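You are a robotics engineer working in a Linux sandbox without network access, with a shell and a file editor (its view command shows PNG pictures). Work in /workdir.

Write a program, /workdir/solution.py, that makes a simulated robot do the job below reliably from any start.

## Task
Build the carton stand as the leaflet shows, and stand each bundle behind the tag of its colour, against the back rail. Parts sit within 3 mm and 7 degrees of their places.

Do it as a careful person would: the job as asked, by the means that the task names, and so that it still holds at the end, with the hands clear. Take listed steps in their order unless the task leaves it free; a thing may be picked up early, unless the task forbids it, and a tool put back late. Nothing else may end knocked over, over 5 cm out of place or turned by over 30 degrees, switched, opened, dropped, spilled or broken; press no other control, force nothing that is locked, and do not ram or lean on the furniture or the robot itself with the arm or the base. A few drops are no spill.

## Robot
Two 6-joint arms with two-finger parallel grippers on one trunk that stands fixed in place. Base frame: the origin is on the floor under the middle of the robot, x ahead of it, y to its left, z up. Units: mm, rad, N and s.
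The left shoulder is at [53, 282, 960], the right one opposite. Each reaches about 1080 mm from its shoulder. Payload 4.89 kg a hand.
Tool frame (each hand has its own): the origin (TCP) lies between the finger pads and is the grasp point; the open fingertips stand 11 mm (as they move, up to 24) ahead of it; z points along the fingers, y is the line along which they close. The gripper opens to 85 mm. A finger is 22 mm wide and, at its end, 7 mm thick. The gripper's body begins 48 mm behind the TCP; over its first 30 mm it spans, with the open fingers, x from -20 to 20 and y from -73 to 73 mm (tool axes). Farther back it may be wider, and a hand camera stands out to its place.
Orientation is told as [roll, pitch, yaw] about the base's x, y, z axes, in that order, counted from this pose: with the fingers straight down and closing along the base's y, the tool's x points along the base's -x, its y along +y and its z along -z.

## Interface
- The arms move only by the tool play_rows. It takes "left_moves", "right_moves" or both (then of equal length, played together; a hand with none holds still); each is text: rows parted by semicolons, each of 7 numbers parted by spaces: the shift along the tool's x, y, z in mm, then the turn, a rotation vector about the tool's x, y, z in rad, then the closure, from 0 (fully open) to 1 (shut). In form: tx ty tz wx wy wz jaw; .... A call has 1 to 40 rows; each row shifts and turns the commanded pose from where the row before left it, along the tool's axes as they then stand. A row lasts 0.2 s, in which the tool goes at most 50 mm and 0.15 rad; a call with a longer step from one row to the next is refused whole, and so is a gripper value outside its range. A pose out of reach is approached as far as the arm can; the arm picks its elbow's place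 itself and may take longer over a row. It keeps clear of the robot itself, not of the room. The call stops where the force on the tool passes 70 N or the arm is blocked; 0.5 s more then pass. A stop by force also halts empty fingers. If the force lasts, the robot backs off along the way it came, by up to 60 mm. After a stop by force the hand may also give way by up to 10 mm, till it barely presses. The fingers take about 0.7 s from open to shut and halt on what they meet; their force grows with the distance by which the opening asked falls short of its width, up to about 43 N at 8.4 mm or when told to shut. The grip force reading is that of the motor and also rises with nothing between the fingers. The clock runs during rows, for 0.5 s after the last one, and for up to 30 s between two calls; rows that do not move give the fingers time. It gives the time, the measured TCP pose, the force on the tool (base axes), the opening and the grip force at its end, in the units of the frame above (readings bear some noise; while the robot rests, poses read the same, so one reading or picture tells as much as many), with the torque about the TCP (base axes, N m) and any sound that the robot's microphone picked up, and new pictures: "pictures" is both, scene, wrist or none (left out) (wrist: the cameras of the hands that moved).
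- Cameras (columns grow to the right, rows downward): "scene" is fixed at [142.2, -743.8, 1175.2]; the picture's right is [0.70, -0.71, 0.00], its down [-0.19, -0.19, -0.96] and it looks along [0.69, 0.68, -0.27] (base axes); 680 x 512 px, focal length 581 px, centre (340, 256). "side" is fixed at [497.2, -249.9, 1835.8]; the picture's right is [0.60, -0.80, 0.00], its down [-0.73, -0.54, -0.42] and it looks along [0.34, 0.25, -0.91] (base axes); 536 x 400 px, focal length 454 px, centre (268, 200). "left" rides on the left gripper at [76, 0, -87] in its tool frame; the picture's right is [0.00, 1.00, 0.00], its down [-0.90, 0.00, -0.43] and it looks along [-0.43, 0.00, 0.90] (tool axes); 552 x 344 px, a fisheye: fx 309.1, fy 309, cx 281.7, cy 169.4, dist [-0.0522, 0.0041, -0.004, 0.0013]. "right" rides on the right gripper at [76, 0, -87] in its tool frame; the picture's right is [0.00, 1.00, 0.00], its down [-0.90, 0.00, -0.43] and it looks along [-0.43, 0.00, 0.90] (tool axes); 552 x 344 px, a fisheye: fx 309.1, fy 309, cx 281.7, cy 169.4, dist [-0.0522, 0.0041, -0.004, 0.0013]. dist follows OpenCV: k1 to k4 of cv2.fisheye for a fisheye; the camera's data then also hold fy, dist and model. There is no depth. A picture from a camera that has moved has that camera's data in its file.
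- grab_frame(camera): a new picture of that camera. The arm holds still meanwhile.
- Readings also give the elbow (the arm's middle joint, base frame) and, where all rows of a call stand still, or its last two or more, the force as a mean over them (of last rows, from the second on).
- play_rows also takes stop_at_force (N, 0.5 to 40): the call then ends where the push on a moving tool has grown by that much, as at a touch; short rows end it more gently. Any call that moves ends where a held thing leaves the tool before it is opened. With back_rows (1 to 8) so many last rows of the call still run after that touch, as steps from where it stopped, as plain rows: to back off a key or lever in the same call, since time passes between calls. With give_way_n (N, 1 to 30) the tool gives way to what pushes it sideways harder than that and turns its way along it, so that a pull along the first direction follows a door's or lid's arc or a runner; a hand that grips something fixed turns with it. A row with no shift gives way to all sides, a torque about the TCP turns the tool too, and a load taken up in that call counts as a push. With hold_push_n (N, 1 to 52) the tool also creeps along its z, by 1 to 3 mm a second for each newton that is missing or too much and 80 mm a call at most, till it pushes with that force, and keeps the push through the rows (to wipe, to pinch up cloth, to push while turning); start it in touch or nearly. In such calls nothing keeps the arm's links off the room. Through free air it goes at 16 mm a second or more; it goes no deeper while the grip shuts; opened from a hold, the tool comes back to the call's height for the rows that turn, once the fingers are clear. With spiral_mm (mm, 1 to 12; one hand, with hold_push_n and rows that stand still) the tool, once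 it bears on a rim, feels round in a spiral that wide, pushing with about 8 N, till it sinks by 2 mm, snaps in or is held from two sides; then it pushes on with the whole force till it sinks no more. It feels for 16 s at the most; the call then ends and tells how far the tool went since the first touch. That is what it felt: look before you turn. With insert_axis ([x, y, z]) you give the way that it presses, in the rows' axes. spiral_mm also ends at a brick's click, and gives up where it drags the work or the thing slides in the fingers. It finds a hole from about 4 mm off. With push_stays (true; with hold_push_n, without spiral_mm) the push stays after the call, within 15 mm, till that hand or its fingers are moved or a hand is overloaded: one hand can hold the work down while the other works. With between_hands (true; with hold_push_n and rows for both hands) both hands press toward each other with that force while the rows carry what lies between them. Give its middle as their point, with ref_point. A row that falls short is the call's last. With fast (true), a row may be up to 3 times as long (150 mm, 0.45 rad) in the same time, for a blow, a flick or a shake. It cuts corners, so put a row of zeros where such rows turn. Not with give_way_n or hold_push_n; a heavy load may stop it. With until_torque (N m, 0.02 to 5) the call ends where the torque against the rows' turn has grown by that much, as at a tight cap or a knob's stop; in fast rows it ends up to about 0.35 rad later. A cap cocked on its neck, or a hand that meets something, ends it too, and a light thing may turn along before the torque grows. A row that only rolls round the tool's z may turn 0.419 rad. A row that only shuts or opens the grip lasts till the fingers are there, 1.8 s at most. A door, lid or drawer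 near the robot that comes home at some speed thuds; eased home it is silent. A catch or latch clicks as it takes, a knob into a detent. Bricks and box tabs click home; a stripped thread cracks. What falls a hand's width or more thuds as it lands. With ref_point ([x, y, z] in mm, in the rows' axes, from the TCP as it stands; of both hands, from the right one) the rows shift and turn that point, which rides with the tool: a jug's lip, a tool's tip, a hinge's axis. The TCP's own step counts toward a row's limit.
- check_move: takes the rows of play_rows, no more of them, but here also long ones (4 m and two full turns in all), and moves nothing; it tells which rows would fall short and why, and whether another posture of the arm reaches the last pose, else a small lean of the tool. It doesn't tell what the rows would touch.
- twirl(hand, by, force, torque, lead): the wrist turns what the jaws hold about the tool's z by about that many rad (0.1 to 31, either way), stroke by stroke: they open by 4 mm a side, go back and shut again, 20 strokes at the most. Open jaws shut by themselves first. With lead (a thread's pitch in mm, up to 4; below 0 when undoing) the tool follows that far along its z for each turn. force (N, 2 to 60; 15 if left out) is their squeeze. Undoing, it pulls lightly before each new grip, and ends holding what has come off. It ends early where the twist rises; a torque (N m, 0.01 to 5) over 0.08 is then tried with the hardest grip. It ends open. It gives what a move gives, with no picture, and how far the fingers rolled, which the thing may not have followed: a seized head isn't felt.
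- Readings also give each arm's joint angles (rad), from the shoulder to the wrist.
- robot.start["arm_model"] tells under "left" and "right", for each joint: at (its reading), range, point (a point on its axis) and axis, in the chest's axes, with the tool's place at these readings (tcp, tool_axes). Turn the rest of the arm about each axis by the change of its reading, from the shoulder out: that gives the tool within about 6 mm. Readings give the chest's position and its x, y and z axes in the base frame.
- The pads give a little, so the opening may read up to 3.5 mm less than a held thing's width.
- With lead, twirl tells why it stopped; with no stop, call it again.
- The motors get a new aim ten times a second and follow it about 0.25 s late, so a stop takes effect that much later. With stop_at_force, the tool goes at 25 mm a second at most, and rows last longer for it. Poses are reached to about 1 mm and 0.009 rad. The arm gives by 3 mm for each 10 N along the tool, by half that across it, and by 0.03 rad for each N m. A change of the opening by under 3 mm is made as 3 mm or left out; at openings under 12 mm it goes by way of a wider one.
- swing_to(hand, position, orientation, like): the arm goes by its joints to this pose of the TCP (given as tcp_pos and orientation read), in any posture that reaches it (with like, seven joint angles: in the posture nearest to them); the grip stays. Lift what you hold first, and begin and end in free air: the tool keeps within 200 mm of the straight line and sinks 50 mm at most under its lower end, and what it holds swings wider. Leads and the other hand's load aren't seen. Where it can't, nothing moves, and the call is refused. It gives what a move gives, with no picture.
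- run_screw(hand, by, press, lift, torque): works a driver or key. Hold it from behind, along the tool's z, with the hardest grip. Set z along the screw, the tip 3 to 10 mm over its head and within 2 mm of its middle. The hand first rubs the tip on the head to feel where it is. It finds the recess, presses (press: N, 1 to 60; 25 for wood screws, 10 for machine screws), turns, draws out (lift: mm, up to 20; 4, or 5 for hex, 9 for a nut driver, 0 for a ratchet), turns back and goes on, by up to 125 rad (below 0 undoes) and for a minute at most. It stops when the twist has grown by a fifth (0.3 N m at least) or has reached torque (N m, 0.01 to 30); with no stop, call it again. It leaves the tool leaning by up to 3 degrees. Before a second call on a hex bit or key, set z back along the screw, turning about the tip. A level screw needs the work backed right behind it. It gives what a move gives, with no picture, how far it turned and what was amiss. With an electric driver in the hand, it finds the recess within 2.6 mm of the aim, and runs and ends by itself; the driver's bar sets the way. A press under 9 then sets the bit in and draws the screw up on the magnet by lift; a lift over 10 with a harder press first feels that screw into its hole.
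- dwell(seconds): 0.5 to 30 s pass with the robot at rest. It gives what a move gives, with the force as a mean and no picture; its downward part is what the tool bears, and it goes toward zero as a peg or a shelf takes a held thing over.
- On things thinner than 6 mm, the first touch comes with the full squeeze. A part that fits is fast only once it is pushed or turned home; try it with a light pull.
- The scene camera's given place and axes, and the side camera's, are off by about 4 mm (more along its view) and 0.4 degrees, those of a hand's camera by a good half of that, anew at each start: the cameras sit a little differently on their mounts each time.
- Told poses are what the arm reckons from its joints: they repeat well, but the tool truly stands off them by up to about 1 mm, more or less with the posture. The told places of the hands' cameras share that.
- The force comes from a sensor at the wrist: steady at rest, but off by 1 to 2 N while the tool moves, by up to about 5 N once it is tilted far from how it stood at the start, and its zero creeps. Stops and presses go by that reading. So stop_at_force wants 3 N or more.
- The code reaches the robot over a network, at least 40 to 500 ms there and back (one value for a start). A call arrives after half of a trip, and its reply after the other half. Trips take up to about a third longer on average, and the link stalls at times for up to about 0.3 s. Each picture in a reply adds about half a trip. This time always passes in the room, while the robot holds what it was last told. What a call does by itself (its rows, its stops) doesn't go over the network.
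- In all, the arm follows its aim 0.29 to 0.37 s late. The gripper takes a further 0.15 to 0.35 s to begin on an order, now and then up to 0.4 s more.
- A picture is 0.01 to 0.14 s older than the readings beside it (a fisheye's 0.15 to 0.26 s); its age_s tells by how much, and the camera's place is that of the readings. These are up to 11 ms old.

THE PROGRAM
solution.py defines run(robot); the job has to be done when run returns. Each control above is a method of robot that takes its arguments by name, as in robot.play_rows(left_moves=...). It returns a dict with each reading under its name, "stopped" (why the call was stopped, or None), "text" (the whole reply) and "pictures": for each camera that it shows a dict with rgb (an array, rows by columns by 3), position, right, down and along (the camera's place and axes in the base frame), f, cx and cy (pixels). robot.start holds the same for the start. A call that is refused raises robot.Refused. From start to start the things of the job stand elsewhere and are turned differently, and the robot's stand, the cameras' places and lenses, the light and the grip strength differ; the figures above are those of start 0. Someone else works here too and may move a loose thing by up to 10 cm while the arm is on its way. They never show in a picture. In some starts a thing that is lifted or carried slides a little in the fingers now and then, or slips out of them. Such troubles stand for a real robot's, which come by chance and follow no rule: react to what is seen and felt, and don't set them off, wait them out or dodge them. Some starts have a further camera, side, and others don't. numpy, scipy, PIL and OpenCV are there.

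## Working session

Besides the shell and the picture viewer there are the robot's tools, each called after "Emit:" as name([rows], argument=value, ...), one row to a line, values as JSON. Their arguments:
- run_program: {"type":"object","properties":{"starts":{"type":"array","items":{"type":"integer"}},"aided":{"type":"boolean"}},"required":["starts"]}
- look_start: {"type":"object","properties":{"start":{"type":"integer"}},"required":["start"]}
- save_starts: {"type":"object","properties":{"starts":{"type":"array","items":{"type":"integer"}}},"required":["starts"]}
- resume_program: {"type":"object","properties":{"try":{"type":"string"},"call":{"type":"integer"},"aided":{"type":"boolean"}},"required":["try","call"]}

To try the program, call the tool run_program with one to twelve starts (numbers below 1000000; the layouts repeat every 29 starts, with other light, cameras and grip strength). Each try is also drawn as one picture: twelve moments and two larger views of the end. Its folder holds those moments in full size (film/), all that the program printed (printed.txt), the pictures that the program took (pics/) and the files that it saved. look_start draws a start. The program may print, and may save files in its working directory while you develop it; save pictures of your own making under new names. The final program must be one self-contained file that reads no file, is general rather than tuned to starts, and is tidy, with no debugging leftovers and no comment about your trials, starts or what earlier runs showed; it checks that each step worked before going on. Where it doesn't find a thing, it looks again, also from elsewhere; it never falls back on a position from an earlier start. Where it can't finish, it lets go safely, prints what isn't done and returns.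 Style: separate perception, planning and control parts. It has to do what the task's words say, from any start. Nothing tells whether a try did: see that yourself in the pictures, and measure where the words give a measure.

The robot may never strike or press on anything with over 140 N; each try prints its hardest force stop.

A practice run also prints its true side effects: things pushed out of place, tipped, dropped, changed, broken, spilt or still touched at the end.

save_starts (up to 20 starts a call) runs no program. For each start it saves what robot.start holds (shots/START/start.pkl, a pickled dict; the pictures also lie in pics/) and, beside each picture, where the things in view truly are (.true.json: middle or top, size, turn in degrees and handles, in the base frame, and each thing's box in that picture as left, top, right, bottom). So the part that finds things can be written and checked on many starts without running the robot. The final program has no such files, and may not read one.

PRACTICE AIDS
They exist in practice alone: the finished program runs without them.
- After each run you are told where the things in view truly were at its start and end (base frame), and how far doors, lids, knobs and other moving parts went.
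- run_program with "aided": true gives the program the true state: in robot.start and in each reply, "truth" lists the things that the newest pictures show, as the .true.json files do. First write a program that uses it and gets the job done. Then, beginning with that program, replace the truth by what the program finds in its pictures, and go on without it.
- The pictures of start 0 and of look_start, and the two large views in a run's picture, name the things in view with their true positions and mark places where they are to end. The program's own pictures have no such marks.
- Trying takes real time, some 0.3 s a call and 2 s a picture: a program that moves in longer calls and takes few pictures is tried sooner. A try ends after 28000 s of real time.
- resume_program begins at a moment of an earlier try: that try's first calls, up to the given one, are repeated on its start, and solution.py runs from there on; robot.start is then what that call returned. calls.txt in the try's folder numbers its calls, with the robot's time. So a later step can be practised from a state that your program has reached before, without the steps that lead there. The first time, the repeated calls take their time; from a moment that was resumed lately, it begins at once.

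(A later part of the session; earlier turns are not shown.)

```bash
cd /workdir; cat src/f_control.py src/g_job.py
```

```text
# ======================================================================================
# Control
# ======================================================================================

ROWS_PER_CALL = 40
BRISK, CARRYING, CAREFUL, CREEPING = 40.0, 30.0, 5.0, 2.0  # mm a row
SWING = 0.12  # rad a row
PAD_GIVE = 3.5  # the opening may read this much less than the width of what is held


class Trouble(Exception):
    """A step did not go as planned."""


def glide(a, b, stride):
    """One pose for each row on the straight way from a to b; fast ways begin and end gently."""
    distance, angle = gap_between(a, b)
    rows = max(distance / stride, angle / min(SWING, stride / 150))
    steps = np.ones(int(rows) + 1)
    if stride > CAREFUL and rows > 0.3:
        steps = np.r_[0.3, 0.7, np.ones(max(0, int(np.ceil(rows - 2)))), 0.7, 0.3]
    return [between(a, b, share) for share in np.cumsum(steps) / steps.sum()]


class Driver:
    """Plays motions on the robot and keeps the arms' state up to date from its replies."""

    def __init__(self, robot, arms):
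        self.robot, self.arms = robot, arms
        self.read(robot.start)
        self.aims = {hand: arm.tool for hand, arm in arms.items()}  # the poses that the arms were last told
        self.jaws = {hand: float(np.clip(1 - arm.gap / FULL_GAP, 0, 1)) for hand, arm in arms.items()}

    def read(self, reply):
        for hand, arm in self.arms.items():
            rotation = Rotation.from_euler("xyz", reply[f"{hand}_orientation"]).as_matrix() @ FINGERS_DOWN
            arm.tool, arm.gap = pose(reply[f"{hand}_tcp_pos"], rotation), reply[f"{hand}_finger_gap"]
            arm.force = np.array(reply[f"{hand}_contact_force"])
            if arm.held:
                arm.held.pose = arm.tool @ arm.grip.in_hand

    def look(self, arm):
        picture = self.robot.grab_frame(camera=arm.hand)["pictures"][arm.hand]
        view = View(picture, arm, self.arms.values())
        arm.lens = view.lens
        return view

    def play(self, arm, poses, **options):
        """Plays one call that leads through the poses; gives the reply."""
        rows = []
        for a, b in zip([self.aims[arm.hand], *poses], poses):
            step = inverse(a) @ b
            rows.append(" ".join(f"{n:.5f}" for n in (*step[:3, 3], *rotvec_of(step[:3, :3]), self.jaws[arm.hand])))
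        try:
            reply = self.robot.play_rows(**{f"{arm.hand}_moves": ";".join(rows)}, **options)
        except self.robot.Refused as refusal:
            raise Trouble(f"a move of the {arm.hand} arm was refused: {refusal}") from refusal
        passed = [arm.tool, *poses]
        self.read(reply)
        self.aims[arm.hand] = arm.tool if reply["stopped"] else poses[-1]
        for each in self.arms.values():
            self.check_hold(each, passed if each is arm else [each.tool])
        return reply

    @staticmethod
    def check_hold(arm, passed):
        """Takes the part as lost if the fingers have closed on nothing; it fell a few rows before the arm stopped."""
        part = arm.held
        if part and arm.gap < arm.grip.width - PAD_GIVE:
            last = np.argmin([gap_between(tool, arm.tool)[0] for tool in passed])
            part.pose, arm.held = passed[max(0, last - 4)] @ arm.grip.in_hand, None
            part.lose()
            raise Trouble(f"the {part.name} slipped out of the {arm.hand} hand")

    def move(self, arm, legs, guard=None):
        """Goes straight to each (pose, stride) in turn; gives why the arm stopped short, or None.

        With a guard, in N, it stops at a touch of that force.
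        """
        poses = [self.aims[arm.hand]]
        for corner, stride in legs:
            poses += glide(poses[-1], corner, stride)
        poses = [*poses[1:], poses[-1]]
        for first in range(0, len(poses), ROWS_PER_CALL):
            options = {"stop_at_force": guard} if guard else {}
            stopped = self.play(arm, poses[first:first + ROWS_PER_CALL], **options)["stopped"]
            if stopped:
                return stopped
        return None

    def travel(self, arm, corners):
        """Moves through free air and trues the told pose by where the arm came to rest; gives why it stopped short."""
        stopped = self.move(arm, [(corner, CARRYING if arm.held else BRISK) for corner in corners])
        distance, angle = gap_between(self.aims[arm.hand], arm.tool)
        self.aims[arm.hand] = between(self.aims[arm.hand], arm.tool, 1.0 if distance > 2 or angle > 0.015 else 0.4)
        return stopped

    def set_gap(self, arm, gap):
        self.jaws[arm.hand] = float(np.clip(1 - gap / FULL_GAP, 0, 1))
        self.play(arm, [self.aims[arm.hand]] * 3)

    def feel_for_hole(self, arm):
        """Presses the held part down and feels round until it sinks in."""
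        down = arm.tool[:3, :3].T @ -Z
        self.play(arm, [self.aims[arm.hand]] * 3, hold_push_n=10, spiral_mm=4, insert_axis=down.tolist())
        self.aims[arm.hand] = arm.tool


# ======================================================================================
# The job
# ======================================================================================

BENCH_LEVELS = (760, 720, 800, 680, 840)  # the heights at which the board is looked for
BENCH_SPOTS = ((850, 0), (850, -300), (850, 300), (650, 0), (650, -400), (650, 400))
# Looks of the left hand, mirrored for the right: ahead and aside of a spot, and the hand's yaw and pitch.
CALIBRATION_LOOKS = ((0, 0, 0, 15), (0, 0, 90, 0), (0, 0, 0, 45), (0, 0, -90, 0), (0, 0, 150, -30))
SURVEY_LOOKS = (((-60, 40, 0, 15), (-30, 280, 0, 15), (-110, 280, 0, 30)),
                ((-130, 100, 30, 0), (-20, 240, 90, 0), (-60, 420, 0, 15)),
                ((40, 60, 0, 30), (-200, 200, 0, 0), (20, 400, -30, 30)))
CLOSE_LOOKS = (((0, 0, 0, 30), (0, 0, -90, 15)),
               ((60, 60, 0, 15), (-60, 60, -60, 30)),
               ((0, 0, 90, 0), (-100, 0, 0, 0)))
SQUEEZE = 5.0  # mm by which the opening asked falls short of a wide part: a moderate grip
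CAGE = 12.5  # an opening that lets a hoop settle but not tip over in its holes
MOST_MOVES = 120
PATIENCE = 7  # so many fresh attempts may pass with no further part in its place


class Job:
    def __init__(self, robot):
        self.scene = Scene()
        self.driver = Driver(robot, self.scene.arms)
        self.calibrated = False

    # ---- Getting about ----

    def way_for(self, arm, goals):
        """A way to the first of the goals that the arm can get to; the other arm makes room if need be."""
        scene, other = self.scene, self.scene.other(arm)
        corners = route(scene, arm, goals, plain_route)
        if corners is None and not other.held and scene.level is not None:
            self.park(other)
            corners = route(scene, arm, goals, plain_route)
        return corners or route(scene, arm, goals[:2], winding_route)

    def travel(self, arm, *goals, slack=8):
        """Takes the arm to within slack of one of the goals; it goes on where it stopped because its load slid."""
        why = "it has no clear way"
        for _ in range(4):
            corners = self.way_for(arm, goals)
            if corners is None:
                break
            stopped = self.driver.travel(arm, corners)
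            if not stopped and close(arm.tool, corners[-1], slack, slack * DEG / 2):
                return
            why, goals = stopped or "it fell short", [corners[-1]]
            if "left the tool" not in why:
                break
        for goal in goals[:2]:
            self.scene.shun(arm.hand, goal)
        raise Trouble(f"the {arm.hand} arm did not get there: {why}")

    def park(self, arm):
        goals = [rest_pose(self.scene, arm.hand)]
        corners = route(self.scene, arm, goals, plain_route) or route(self.scene, arm, goals, winding_route)
        if corners:
            self.driver.travel(arm, corners)

    def rise(self, arm):
        """Lifts the hand over the height of the tallest part."""
        heights = self.scene.level + TALLEST + np.array([50, 80, 110])
        if arm.tool[2, 3] < heights[0] - 10:
            self.travel(arm, *(raised(arm.hand, arm.tool, height) for height in heights), rest_pose(self.scene, arm.hand), slack=25)

    # ---- Looking ----

    def glance(self, arm, target, distance, yaw=0, pitch=15):
        """A view of the target from about this distance, with the hand turned about so."""
        scene = self.scene
        wanted = turn(yaw * DEG * Z) @ turn(-pitch * DEG * Y) @ FINGERS_DOWN
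        candidates = viewpoints(arm.hand, np.asarray(target, float), (distance, 1.2 * distance))
        space = space_of(scene, arm) if scene.other(arm).held else Space(arm.hand, scene.solids(), scene.fence)
        poses = best_viewpoints(scene, space, arm, candidates, lambda tool: 4 * np.linalg.norm(rotvec_of(tool[:3, :3] @ wanted.T)))
        if poses:
            self.travel(arm, *poses, slack=25)
        return self.driver.look(arm)

    def look_round(self, spot, looks):
        """The views of these looks round a spot of the bench, by each hand that is free."""
        views, centre = [], np.r_[spot[:2], self.scene.base.pose[2, 3]]
        for arm in sorted(self.scene.arms.values(), key=lambda arm: np.linalg.norm(arm.tool[:3, 3] - centre)):
            side = 1 if arm.hand == "left" else -1
            for ahead, aside, yaw, pitch in () if arm.held else looks:
                views.append(self.glance(arm, centre + [ahead, side * aside, 0], 290, side * yaw, pitch))
        return views

    def look_both(self):
        return [self.driver.look(arm) for arm in self.scene.arms.values()]

    def find_base(self):
        scene, views = self.scene, []
        lowest = min(arm.tool[2, 3] for arm in scene.arms.values())
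        scene.fence = Boxes.spanning((0, 2000, -2000, 2000, 0, lowest - 45), (950, 2000, -2000, 2000, 0, 2000))
        for x, y in BENCH_SPOTS:
            views.append(self.glance(scene.arms["left" if y > 0 else "right"], (x, y, BENCH_LEVELS[0]), 400))
            if locate_base(scene, views, BENCH_LEVELS, (500, 1100, -600, 600)):
                scene.fence_in(unsure=True)
                return
        raise Trouble("the base was not found")

    def true_cameras(self):
        self.find_base()
        self.calibrated = calibrate(self.scene, self.look_round(self.scene.base.middle(), CALIBRATION_LOOKS))
        if not self.calibrated:
            raise Trouble("the views of the base did not agree")

    def survey(self):
        """Looks the bench over: checks what is known, and looks again from elsewhere while a part is missing."""
        scene, views = self.scene, []
        for arm in scene.arms.values():
            self.rise(arm)
        try:
            for looks, close_looks in zip(SURVEY_LOOKS, CLOSE_LOOKS):
                scene.fence_in(unsure=True)
                fresh = self.look_round(scene.base.middle(), looks)
                if not review(scene, fresh):
                    continue
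                for spot in [part.lost_at for part in scene.missing() if part.lost_at is not None][:1]:
                    fresh += self.look_round(spot, close_looks)
                views += fresh
                take_stock(scene, views)
                if not scene.missing():
                    return
            raise Trouble(f"not found: {', '.join(part.name for part in scene.missing() or [scene.base])}")
        finally:
            scene.fence_in()

    def watch(self, part, watcher, passing):
        """Places the free hand where it sees the base and the part."""
        poses = watching_poses(self.scene, watcher, part, passing)
        if not poses:
            self.park(watcher)
        elif poses[0] is not watcher.tool:
            self.travel(watcher, *poses, slack=25)

    def measure_in_hand(self, arm):
        """Finds how the held part truly lies in the hand, against the stand as both cameras see it."""
        scene, part = self.scene, arm.held
        seen = fit_by_stand(scene, part, self.look_both(), guesses_in_hand(arm))
        if seen is None:
            scene.shun(scene.other(arm).hand, scene.other(arm).tool)
            raise Trouble(f"the {part.name} was not seen in the hand, over the stand")
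        part.pose, arm.grip = seen, arm.grip._replace(in_hand=inverse(arm.tool) @ seen)

    # ---- Moving one part ----

    def grasp(self, arm, part, grip, opening, free):
        """Goes in from the free pose and closes the fingers on the part; backs out if they do not get hold of it."""
        driver, tool = self.driver, tool_for(grip, part.pose)
        if grip.skims:
            way_in = unit((tool - free)[:3, 3])
            driver.move(arm, [(free, CREEPING), (shifted(tool, -5 * way_in), CAREFUL), (tool, CREEPING / 2),
                              (shifted(tool, -4 * Z), CREEPING / 2)], guard=4)
        else:
            driver.move(arm, [(free, CREEPING), (tool, CAREFUL)], guard=6)
        if close(arm.tool, tool, 5 if grip.skims else 3, 3 * DEG):
            driver.set_gap(arm, grip.width - SQUEEZE if grip.width > 30 else 0)
            if -PAD_GIVE < arm.gap - grip.width < 2:
                return
        self.release(arm, opening, (free - tool)[:3, 3])
        self.scene.shun(arm.hand, tool)
        raise Trouble(f"the fingers did not get hold of the {part.name}")

    def release(self, arm, opening, way_out):
        arm.held = None
        self.driver.set_gap(arm, opening)
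        self.driver.move(arm, [(shifted(self.driver.aims[arm.hand], way_out), 2 * CAREFUL)])

    def pick(self, plan):
        """Takes the part up, unless it has moved since the plan was made."""
        scene, driver, part, access = self.scene, self.driver, plan.part, plan.access
        arm, planned = scene.arms[plan.hand], part.pose
        if in_the_way(scene, arm, (access.free, tool_for(plan.grip, planned), access.lifted)):
            self.park(scene.other(arm))
        self.travel(arm, access.free)
        driver.set_gap(arm, access.opening)
        if part.seat is None:
            track(scene, part, [driver.look(arm)])
        if part.pose is None:
            raise Trouble(f"the {part.name} is no longer where it was")
        if not close(planned, part.pose, 4, 4 * DEG):
            return
        correction, tool = part.pose @ inverse(planned), tool_for(plan.grip, part.pose)
        self.grasp(arm, part, plan.grip, access.opening, correction @ access.free)
        arm.held, arm.grip = part, plan.grip
        part.picked_at, part.seat, part.goal = part.pose, None, plan.place
        stopped = driver.move(arm, [(correction @ access.lifted, CAREFUL)], guard=15)
        if stopped and "left the tool" in stopped:
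            stopped = driver.move(arm, [(correction @ access.lifted, CAREFUL)], guard=15)
        if stopped:
            driver.move(arm, [(tool, CAREFUL)], guard=8)
            self.release(arm, access.opening, (correction @ access.free - tool)[:3, 3])
            scene.shun(arm.hand, tool)
            raise Trouble(f"the {part.name} did not come free: {stopped}")

    def hand_over(self, plan):
        """Passes the held part to the other hand, unless it is seen to lie otherwise than planned."""
        part, taker = plan.part, self.scene.arms[plan.hand]
        giver = self.scene.other(taker)
        offering = tool_for(giver.grip, plan.meeting)
        self.travel(giver, offering)
        self.travel(taker, plan.access.free)
        self.driver.set_gap(taker, plan.access.opening)
        self.measure_in_hand(giver)
        if not close(plan.meeting, part.pose, 4, 5 * DEG):
            return
        self.grasp(taker, part, plan.grip, plan.access.opening, part.pose @ inverse(plan.meeting) @ plan.access.free)
        taker.held, taker.grip = part, plan.grip
        self.release(giver, plan.release.opening, (plan.release.free - offering)[:3, 3])

    def lower(self, arm, plan, feeling):
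        """Lowers the held part straight into its place; tells whether it got there."""
        driver, base = self.driver, self.scene.base
        goal = tool_for(arm.grip, base.pose @ plan.drop_off)
        height = (arm.tool - goal)[2, 3]
        if plan.part.kind == "bundle":
            short = -4 * base.pose[:3, 0]
            if driver.move(arm, [(shifted(goal, short + height * Z), CREEPING), (shifted(goal, short + 2 * Z), CAREFUL)], guard=5):
                return False
            driver.move(arm, [(shifted(goal, 2 * Z - short / 8), CREEPING / 2)], guard=4)
            driver.move(arm, [(shifted(driver.aims[arm.hand], -3.5 * Z), CREEPING / 2)], guard=5)
        else:
            driver.move(arm, [(shifted(goal, (height - 5) * Z), CREEPING)], guard=8)
            driver.move(arm, [(shifted(goal, -2.0 * (plan.drop_off is plan.place) * Z), CREEPING)], guard=6)
            if feeling and (arm.tool - goal)[2, 3] > 2.5:
                driver.feel_for_hole(arm)
        return (arm.tool - goal)[2, 3] < 2.5

    def put(self, plan):
        """Carries the held part over its place and sets it in, unless it is seen to lie otherwise than planned."""
        scene, driver, part, access = self.scene, self.driver, plan.part, plan.access
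        arm, base = scene.arms[plan.hand], scene.base
        put_down = tool_for(plan.grip, base.pose @ plan.drop_off)
        over = inverse(base.pose) @ access.lifted @ plan.grip.in_hand
        self.travel(arm, access.lifted)
        self.watch(part, scene.other(arm), (put_down, access.free))
        for attempt in range(4):
            self.measure_in_hand(arm)
            if not close(put_down, tool_for(arm.grip, base.pose @ plan.drop_off), 6, 4 * DEG):
                return
            if self.lower(arm, plan, feeling=attempt > 0):
                break
            driver.move(arm, [(tool_for(arm.grip, base.pose @ over), CAREFUL)])
        else:
            scene.shun(arm.hand, put_down)
            raise Trouble(f"the {part.name} did not go in")
        if part.kind == "hoop" and arm.grip.width < CAGE:
            driver.set_gap(arm, CAGE)
        self.release(arm, access.opening, (access.free - put_down)[:3, 3])
        seen = fit_by_stand(scene, part, self.look_both(), guesses_in_place(scene, part, plan.place))
        if seen is None:
            part.lose()
            raise Trouble(f"the {part.name} was not seen in its place")
        note(scene, part, seen)
        if not part.in_place():
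            scene.shun(arm.hand, put_down)

    # ---- The leaflet's steps ----

    def advance(self):
        """Makes the moves that the leaflet's steps ask for, in their order; tells whether there were any."""
        for count in range(MOST_MOVES):
            due = parts_due(self.scene)
            if not due:
                return count > 0
            plan = next_move(self.scene, due)
            if plan is None:
                raise Trouble(f"no hand can take the {due[0].name} to its place")
            {Pick: self.pick, Pass: self.hand_over, Put: self.put}[type(plan)](plan)
        raise Trouble("the parts do not stay in their places")

    def build(self):
        """Works until a look over the whole bench shows all in place; after any trouble it looks first."""
        most_placed, attempts = 0, 0
        while attempts < PATIENCE:
            try:
                if not self.calibrated:
                    self.true_cameras()
                self.survey()
                if not self.advance():
                    return True
            except Trouble as trouble:
                print(f"Looking again: {trouble}.")
            placed = sum(part.in_place() for part in self.scene.seated())
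            most_placed, attempts = (placed, 0) if placed > most_placed else (most_placed, attempts + 1)
        return False

    def set_down(self, arm):
        """Lets go of the held part where it was taken from, or failing that on whatever is under it."""
        plan = Mover(self.scene, arm.held).back()
        with suppress(Trouble):
            if plan:
                self.put(plan)
        if arm.held:
            self.driver.move(arm, [(shifted(arm.tool, (self.scene.level - arm.tool[2, 3]) * Z), CAREFUL)], guard=5)
            self.release(arm, arm.grip.width + 10, 60 * Z)

    def withdraw(self):
        for arm in self.scene.arms.values():
            with suppress(Trouble):
                if arm.held:
                    self.set_down(arm)
        for arm in self.scene.arms.values() if self.scene.level else ():
            with suppress(Trouble):
                self.park(arm)


def run(robot):
    job = Job(robot)
    done = job.build()
    job.withdraw()
    undone = [part.name for part in job.scene.parts[1:] if not part.in_place()]
    if done:
        print("The stand is built, and each bundle stands behind its tag against the back rail.")
    else:
        print(f"Not done: {', '.join(undone) or 'the last look over the stand'}.")
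```

```bash
cd /workdir; cat dev/build.sh dev/hooks.py dev/drop.py dev/replay.py dev/fallen.py dev/dbg2.py; grep -n "View(" -r dev/*.py; cat dev/fake.py
```

```text
#!/bin/bash
# build.sh [final | drop KINDS]: concatenates src into solution.py (with dev hooks unless final)
cd /workdir; cat src/*.py > dev/main.py
if [ "$1" = final ]; then cp dev/main.py solution.py; else cat dev/main.py dev/hooks.py ${1:+dev/$1.py} | sed "s/%KINDS%/'$2'/" > solution.py; fi
python -m pyflakes dev/main.py 2>/dev/null; true


# ---------------- dev hooks ----------------
import time as _t, pickle as _pk, traceback as _tb
np.set_printoptions(precision=2, suppress=True, linewidth=220)
def _P6(p): return None if p is None else np.r_[p[:3,3],rotvec_of(p[:3,:3])/DEG]
_S={'clock':0,'n':0,'views':0}
_LOG=open('log.txt','w')
def _log(*a,loud=False):
    print('[%3d %5.0fs]'%(_S['n'],_S['clock']),*a,flush=True,file=_LOG)
    if loud: print('[%3d]'%_S['n'],*a,flush=True)
_play=Driver.play
def _dplay(self,arm,poses,**o):
    t0=arm.tool
    try: r=_play(self,arm,poses,**o)
    except Trouble:
        r=_S['last'];_S['n']+=1;_log('   LOST in play',arm.hand,len(poses),'from',t0[:3,3],'at',arm.tool[:3,3],'gap',arm.gap,(r['stopped'] or '')[:70],loud=True);raise
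    _S['clock']=r['clock'];_S['n']+=1
    e=twist_between(poses[-1],arm.tool)
    extra=[x for x in r['text'].split('\n') if not x.startswith(('left_','right_','chest','clock','left joints','right joints','stopped')) and x.strip()]
    _log('   play',arm.hand,len(poses),o or '','at',arm.tool[:3,3],'err',np.r_[e[:3],e[3:]/DEG],'F',arm.force,'gap',arm.gap,r[arm.hand+'_grip_force'],(r['stopped'] or '')[:130],extra or '',loud=bool(not o and (r['stopped'] or np.linalg.norm(e[:3])>6)))
    return r
Driver.play=_dplay
_look=Driver.look
def _dlook(self,arm):
    v=_look(self,arm);_S['n']+=1;v.n=_S['n']
    sc=_S['job'].scene
    _S.setdefault('snaps',{})[v.n]=dict(hand=arm.hand,arms={h:(a.tool,a.gap,a.camera_fix) for h,a in sc.arms.items()},parts={p.name:(p.pose,sc.level,p.seat,(p.holder.centres,p.holder.halves,p.holder.axes)) for p in sc.parts},
        more={p.name:(p.goal,p.picked_at,p.lost_at) for p in sc.parts},held={h:(a.held.name,tuple(a.grip)) for h,a in sc.arms.items() if a.held},back=sc.back)
    return v
Driver.look=_dlook
_fit=fit
def fit(views,items,others,reaches,mounts=None):
    r=_fit(views,items,others,reaches,mounts)
    if (len(views)<=2 and _S['n']>3) or mounts is not None or r[0].support>0.5 and _S['n']>3:
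        for it,f in list(zip(items,r))[:1]+list(zip(items,r))[1:][-1:]:
            if it.rides: continue
            d=twist_between(it.guess,f.pose)
            _log('   fit',it.shape.kind,it.shape.tint,[getattr(v,'n',0) for v in views],'sup %.2f n %d'%(f.support,f.count),'moved',np.r_[d[:3],d[3:]/DEG],'to',f.pose[:3,3])
    if mounts: _log('mounts',{h:_P6(m) for h,m in mounts.items()})
    return r
def _wrap(cls,name,before=None,after=None):
    f=getattr(cls,name)
    def g(self,*a,**k):
        if before: before(self,*a,**k)
        r=f(self,*a,**k)
        if after: after(self,r,*a,**k)
        return r
    setattr(cls,name,g)
def _desc(sc,pl):
    if pl is None: return 'NONE'
    kind=type(pl).__name__.upper()
    t=tool_for(pl.grip,pl.meeting if kind=='PASS' else pl.part.pose if kind=='PICK' else sc.base.pose@pl.drop_off);ps=posture(pl.hand,t)
    return '%-4s %-13s %-5s cost %4.1f site %s w%2d%s tilt %2.0f roll %4.0f str %3.0f room %.1f open %d'%(kind,pl.part.name,pl.hand,getattr(pl,'cost',0),np.round(pl.grip.site[:3,3]),pl.grip.width,' skim'*bool(pl.grip.skims),np.arccos(-t[2,2])/DEG,ps.roll/DEG,ps.stretch,pl.access.room,pl.access.opening)+(' lean %.0f'%(np.arccos(min(1,pl.drop_off[2,2]))/DEG) if kind=='PUT' else ' at %s'%t[:3,3].round())
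_next=next_move
def next_move(sc,due):
    t=_t.process_time();pl=_next(sc,due);_log(_desc(sc,pl),'cpu %.1f'%(_t.process_time()-t),loud=pl is None or type(pl) is Pass or pl.grip.cost>5.9);return pl
def _dump(self,*a,**k):
    for p in self.scene.parts: _log('PART',p.name,_P6(p.pose),'seat' if p.seat is not None else '','OK' if p.seat is not None and p.in_place() else '')
_wrap(Job,'survey',after=_dump)
def _seat(self,r,plan):
    p=plan.part
    if self.scene.holder_of(p): return _log('REPLAN',p.name,loud=True)
    if p.seat is None: return _log('NOT SEATED',p.name,_P6(p.pose),loud=True)
    pl=min(p.places,key=lambda q:sum(gap_between(q,p.seat)));d=twist_between(pl,p.seat)
    _log('SEAT',p.name,np.r_[d[:3],d[3:]/DEG],'base',_P6(self.scene.base.pose),'' if p.in_place() else 'OFF',loud=not p.in_place())
_wrap(Job,'put',after=_seat)
_wrap(Job,'lower',after=lambda self,r,arm,plan,feeling:r or _log('LOWER FAILED',plan.part.name,loud=True))
_wrap(Job,'__init__',after=lambda self,r,*a:_S.update(job=self))
_Tinit=Trouble.__init__
def _tinit(self,*a):
    _Tinit(self,*a);_log('TROUBLE',*a)
Trouble.__init__=_tinit
_run=run
def run(robot):
    try: _run(robot)
    except Exception: _tb.print_exc(file=__import__('sys').stdout)
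    finally:
        _pk.dump(_S.get('snaps'),open('snaps.pkl','wb'));_log('END cpu %.0f clock %.0f'%(_t.process_time(),_S['clock']),loud=True)

_read=Driver.read
def _dread(self,reply):
    _S['last']=reply;_read(self,reply)
Driver.read=_dread


# ---------------- dev: deliberate drops ----------------
_KINDS=%KINDS%
_play2=Driver.play
def _droplay(self,arm,poses,**o):
    if 'rng' not in _S:
        _S['rng']=rng=np.random.default_rng(int(self.robot.start['pictures']['left']['rgb'].sum())%1000003)
        _S['todo']={k:[int(rng.integers(n)),rng.random()<0.15] for k,n in (('hoop',5),('rail',1),('tag',4),('bundle',4)) if k in _KINDS};_S['seen']=[]
    p=arm.held;rng=_S['rng']
    if p and p not in _S['seen']: _S['seen'].append(p)
    if p and p.kind in _S['todo'] and len(poses)>6:
        k,at_lift=_S['todo'][p.kind]
        if [q for q in _S['seen'] if q.kind==p.kind].index(p)==k and (at_lift or not o):
            del _S['todo'][p.kind]
            cut=int(rng.integers(2,len(poses)-2));poses=poses[:cut+3];rows=[]
            for i,(a,b) in enumerate(zip([self.aims[arm.hand],*poses],poses)):
                st=inverse(a)@b;j=self.jaws[arm.hand] if i<cut else 1-(arm.grip.width+5)/FULL_GAP
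                rows.append(" ".join(f"{n:.5f}" for n in (*st[:3,3],*rotvec_of(st[:3,:3]),j)))
            passed=[arm.tool,*poses]
            self.robot.play_rows(**{f"{arm.hand}_moves":";".join(rows)})
            r=self.robot.play_rows(**{f"{arm.hand}_moves":"0 0 0 0 0 0 %f;0 0 0 0 0 0 %f"%((self.jaws[arm.hand],)*2)});_S['n']+=2
            self.read(r);self.aims[arm.hand]=arm.tool
            _log('DROP',p.name,'at',(poses[cut]@arm.grip.in_hand)[:3,3].round(),'gap',arm.gap,loud=True)
            self.check_hold(arm,passed)
            return dict(r,stopped='left the tool')
    return _play2(self,arm,poses,**o)
Driver.play=_droplay
def _found(self,*a):
    for p in self.scene.parts[1:]:
        if p.picked_at is not None and p.seat is None and not self.scene.holder_of(p) and p.pose is not None: _log('FOUND',p.name,p.middle().round(),'up',p.pose[2,:3].round(2),loud=True)
_wrap(Job,'survey',after=_found)
from util import *
class Run:
    def __init__(s,name):
        s.dir=glob.glob(f'/workdir/runs/{name}*')[0];s.snaps=pickle.load(open(s.dir+'/snaps.pkl','rb'))
    def scene(s,n):
        d=s.snaps[n];sc=Scene()
        for h,(t,g,f) in d['arms'].items(): sc.arms[h].tool,sc.arms[h].gap,sc.arms[h].camera_fix=t,g,f
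        for p in sc.parts:
            p.pose,lv,p.seat,h=d['parts'][p.name];p.holder=Boxes(*h)
            if p is sc.base: sc.level=lv
            if 'more' in d: p.goal,p.picked_at,p.lost_at=d['more'][p.name]
        for h,(nm,g) in d.get('held',{}).items(): sc.arms[h].held,sc.arms[h].grip=part(sc,nm),Grip(*g)
        sc.back=d.get('back',0)
        if sc.base.pose is not None: sc.fence_in()
        return sc
    def file(s,n):
        fs=sorted(f for f in glob.glob(s.dir+'/pics/*.png') if '/000_' not in f and f.endswith(('left.png','right.png')))
        return fs[len(fs)-len(s.snaps)+sorted(s.snaps).index(n)]
    def view(s,n,fix_from=None):
        sc=s.scene(n);h=s.snaps[n]['hand'];f=s.file(n)
        if fix_from: sc.arms[h].camera_fix=s.snaps[fix_from]['arms'][h][2]
        d=json.load(open(f[:-4]+'.json'));d['rgb']=cv2.imread(f)[...,::-1].copy()
        v=View(d,sc.arms[h],sc.arms.values());v.n=n;return v
    def show(s,ns,cols=2,scale=1.5,at=None):
        ims=[]
        for n in ns:
            sc=s.scene(at or n);v=s.view(n)
            im=draw(v,[(p.shape,p.pose) for p in sc.located()],Boxes.joined(p.holder for p in sc.parts),s=scale)
            cv2.putText(im,str(n)+v.hand,(4,16),0,.6,(0,255,255),1);ims.append(im)
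        tile(ims,cols)
def part(sc,name): return [p for p in sc.parts if p.name==name][0]
if __name__=='__main__':
    r=Run(sys.argv[1]);ns=list(map(int,sys.argv[2:]));r.show(ns,2 if len(ns)<=4 else 3,1.5 if len(ns)<=4 else 1)
"""fallen.py [RUN...]: re-runs the first survey after each loss; compares with what the run found"""
from replay import *
import re
def cases(name):
    r=Run(name);L=open(r.dir+'/log.txt').read()
    for m in re.finditer(r'\[ *(\d+) +\d+s\] TROUBLE the (.*) slipped',L): yield r,int(m.group(1)),m.group(2)
for name in sys.argv[1:]:
    for r,n,nm in cases(name):
        ns=[k for k in sorted(r.snaps) if k>n][:10]
        if len(ns)<10: continue
        sc=r.scene(ns[0]);views=[r.view(k) for k in ns];t=time.time();p=part(sc,nm);lost=p.lost_at
        best=[];_fp=fit_part
        def fp(s_,q,*a):
            x=_fp(s_,q,*a)
            if q is p: best.append((round(float(x.support),2),x.count))
            return x
        main.fit_part=fp
        review(sc,views[:6]);take_stock(sc,views)
        print(name,n,nm,'lost',lost.round(),'->',None if p.pose is None else (p.middle().round(),p.pose[2,:3].round(2)),[q.name for q in sc.missing()],'try',len(best),sorted(best)[-1:],'%.0fs'%(time.time()-t),flush=True)
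from replay import *
r=Run(sys.argv[1]);ns=[n for n in sorted(r.snaps) if n>=int(sys.argv[2])][:int(sys.argv[3])]
sc=r.scene(ns[-1]);views=[r.view(n) for n in ns];p=sc.missing()[0]
spot=np.array(sys.argv[4:7],float) if len(sys.argv)>4 else p.lost_at
_t=main.tinted_cells;K={}
def tc(v,t,c,o):
    K['t']=_t(v,t,c,o);return K['t']
main.tinted_cells=tc
t=time.time();gs=search_fallen(views,p.shape,spot,sc.level,sc.solids());print(time.time()-t,K['t'].sum())
for g in gs:
    x=fit_part(sc,p,views,g,((FREE,FAR),));print(P6(g),apply(g,p.shape.middle),'->',P6(x.pose),'%.2f'%x.support,x.count)
T=K['t'];ims=[cv2.resize((np.clip(T.sum(a)*60,0,255)).astype('u1'),None,fx=4,fy=4,interpolation=0) for a in (2,0,1)]
ims=[cv2.cvtColor(i if k==0 else i.T[::-1].copy(),cv2.COLOR_GRAY2BGR) for k,i in enumerate(ims)]
ims+=[cv2.cvtColor((v.likeness(p.shape.tint)*255).astype('u1'),cv2.COLOR_GRAY2BGR) for v in views[:3]];tile(ims,3)
dev/main.py:1602:        view = View(picture, arm, self.arms.values())
dev/replay.py:23:        v=View(d,sc.arms[h],sc.arms.values());v.n=n;return v
dev/util.py:10:    v=View(d,a,[a]);v.tool=a.tool;return v
"""kinematic dry run: perception replaced by truth"""
import sys;sys.path.insert(0,'/workdir/dev')
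from dry import *
class Fake:
    Refused=ZeroDivisionError
    def __init__(s,n):
        s.start=pickle.load(open(f'/workdir/shots/{n}/start.pkl','rb'));s.clock=0;s.calls=0;s.pics=0
        s.T={h:pose(s.start[h+'_tcp_pos'],FINGERS_DOWN) for h in HANDS};s.gap={h:85. for h in HANDS};s.width={h:0 for h in HANDS};s.jaw={h:0 for h in HANDS}
    def play_rows(s,left_moves=None,right_moves=None,**k):
        h='left' if left_moves else 'right';rows=[np.array(r.split(),float) for r in (left_moves or right_moves).split(';')]
        assert len(rows)<=40
        for r in rows:
            assert np.linalg.norm(r[:3])<=50 and np.linalg.norm(r[3:6])<=.15,r
            s.T[h]=s.T[h]@pose(r[:3],turn(r[3:6]));s.clock+=max(.2,np.linalg.norm(r[:3])/25 if k else 0)
            if posture(h,s.T[h]).stretch>816: print('  !! stretch',posture(h,s.T[h]).stretch)
        if r[6]!=s.jaw[h]: s.gap[h]=max(85*(1-r[6]),s.width[h] if 85*(1-r[6])<s.width[h] else 0);s.clock+=.7
        s.jaw[h]=r[6];s.clock+=.8;s.calls+=1
        o=dict(stopped=None,text='',clock=s.clock)
        for h in HANDS: o.update({h+'_tcp_pos':s.T[h][:3,3],h+'_orientation':Rotation.from_matrix(s.T[h][:3,:3]@FINGERS_DOWN).as_euler('xyz'),h+'_finger_gap':s.gap[h],h+'_contact_force':[0,0,0],h+'_grip_force':0})
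        return o
    def grab_frame(s,camera):
        s.pics+=1;c=s.T[camera]@CAMERA_ON_TOOL
        return dict(pictures={camera:dict(s.start['pictures'][camera],position=c[:3,3],down=c[:3,1],along=c[:3,2])})
_next=main.next_move;_wr=main.winding_route
def setup(n,verbose=False):
    tr=scene_of(n);R=Fake(n)
    def lb(sc,*a): sc.level=758;sc.set_base(tr.base.pose);return True
    def loc(sc,parts,*a):
        for p in parts:
            q=[q for q in tr.parts if q.name==p.name][0];note(sc,p,q.pose)
    main.locate_base=lb;main.locate=loc;main.calibrate=lambda *a:True;main.track=lambda *a:True;main.track_stand=lambda *a:True
    main.fit_by_stand=lambda sc,p,v,g:g[0][0].guess
    job=Job(R);R.odd=[];R.slow=0
    def nx(sc,due):
        t=time.time();pl=_next(sc,due);R.slow=max(R.slow,time.time()-t)
        if pl: R.width[pl.hand]=pl.grip.width
        if pl is None or type(pl) is Pass or type(pl) is Put and pl.drop_off is not pl.place: R.odd.append(desc(sc,pl)[:24]+desc(sc,pl)[-8:])
        if verbose: print('%4.0f'%R.clock,desc(job.scene,pl),'%.1fs'%(time.time()-t))
        return pl
    main.next_move=nx
    wr=main.winding_route
    def w2(*a): R.odd.append("wind%d"%len(a[-1].centres));return _wr(*a)
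    main.winding_route=w2
    pk=job.park
    def park(a):
        r=pk(a);R.parks=getattr(R,'parks',0)+1
        if verbose: print('   park',a.hand,r)
        return r
    job.park=park
    return tr,R,job
def go(n,verbose=False):
    tr,R,job=setup(n,verbose)
    t=time.time();res=job.build();job.withdraw()
    print(n,res,'sim %.0f calls %d pics %d parks %d cpu %.0f slow %.1f'%(R.clock,R.calls,R.pics,getattr(R,'parks',0),time.time()-t,R.slow),R.odd,flush=True)
if __name__=='__main__':
    for n in sys.argv[1:]: go(int(n),len(sys.argv)==2)
```

```bash
cd /workdir; ls runs | tail -20; ls runs/017_start19; cat dev/util.py
```

```text
013_start7
014_start3
014_start4
014_start6
014_start7
015_start10
015_start11
015_start12
015_start13
015_start14
015_start15
015_start8
015_start9
016_start10
016_start13
016_start8
017_start16
017_start17
017_start18
017_start19
calls.txt
film
film.png
log.txt
pics
printed.txt
snaps.pkl
solution.py
import sys;sys.path.insert(0,'/workdir/dev')
from main import *
import main,json,pickle,glob,time
np.set_printoptions(precision=2,suppress=True,linewidth=200)
def loadview(f,gap=85,fix=None):
    d=json.load(open(f[:-4]+'.json'));d['rgb']=cv2.imread(f)[...,::-1].copy()
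    a=Arm('left' if 'left' in f else 'right');a.gap=gap
    if fix: a.camera_fix=fix[a.hand]
    a.tool=pose(d['position'],frame(np.array(d['down']),np.array(d['along'])))@inverse(CAMERA_ON_TOOL)
    v=View(d,a,[a]);v.tool=a.tool;return v
def draw(v,items,others=Boxes(),s=2,crop=None,boxes=False):
    im=cv2.resize(np.clip(v.rgb*1.1,0,255).astype('u1'),None,fx=s,fy=s,interpolation=cv2.INTER_CUBIC)
    for k,(sh,w) in enumerate(items):
        rest=[a.boxes.at(b) for j,(a,b) in enumerate(items) if j!=k]
        e=find_edges(v,v.pose,sh,w,Boxes.joined([others,v.blind,*rest]),1)
        for p,f,m in zip(v.project(e.points),e.found,e.miss):
            cv2.circle(im,tuple(np.round((p+.5)*s-.5).astype(int)),1,(0,255,0) if f and abs(m)<1.2 else (255,0,255),-1)
    if boxes:
        for p in v.project(v.blind.only(slice(0,14)).skin(5)): cv2.circle(im,tuple(np.round((p+.5)*s).astype(int)),0,(0,255,255),-1)
    if crop: im=im[crop[1]*s:crop[3]*s,crop[0]*s:crop[2]*s]
    return im[...,::-1].copy()
def tile(ims,cols,out='/workdir/dev/a.png'):
    h=max(i.shape[0] for i in ims);w=max(i.shape[1] for i in ims)
    S=np.zeros(((len(ims)+cols-1)//cols*h,cols*w,3),'u1')
    for k,i in enumerate(ims): S[k//cols*h:k//cols*h+i.shape[0],k%cols*w:k%cols*w+i.shape[1]]=i
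    cv2.imwrite(out,S)
def P6(p): return np.r_[p[:3,3],rotvec_of(p[:3,:3])/DEG]
```

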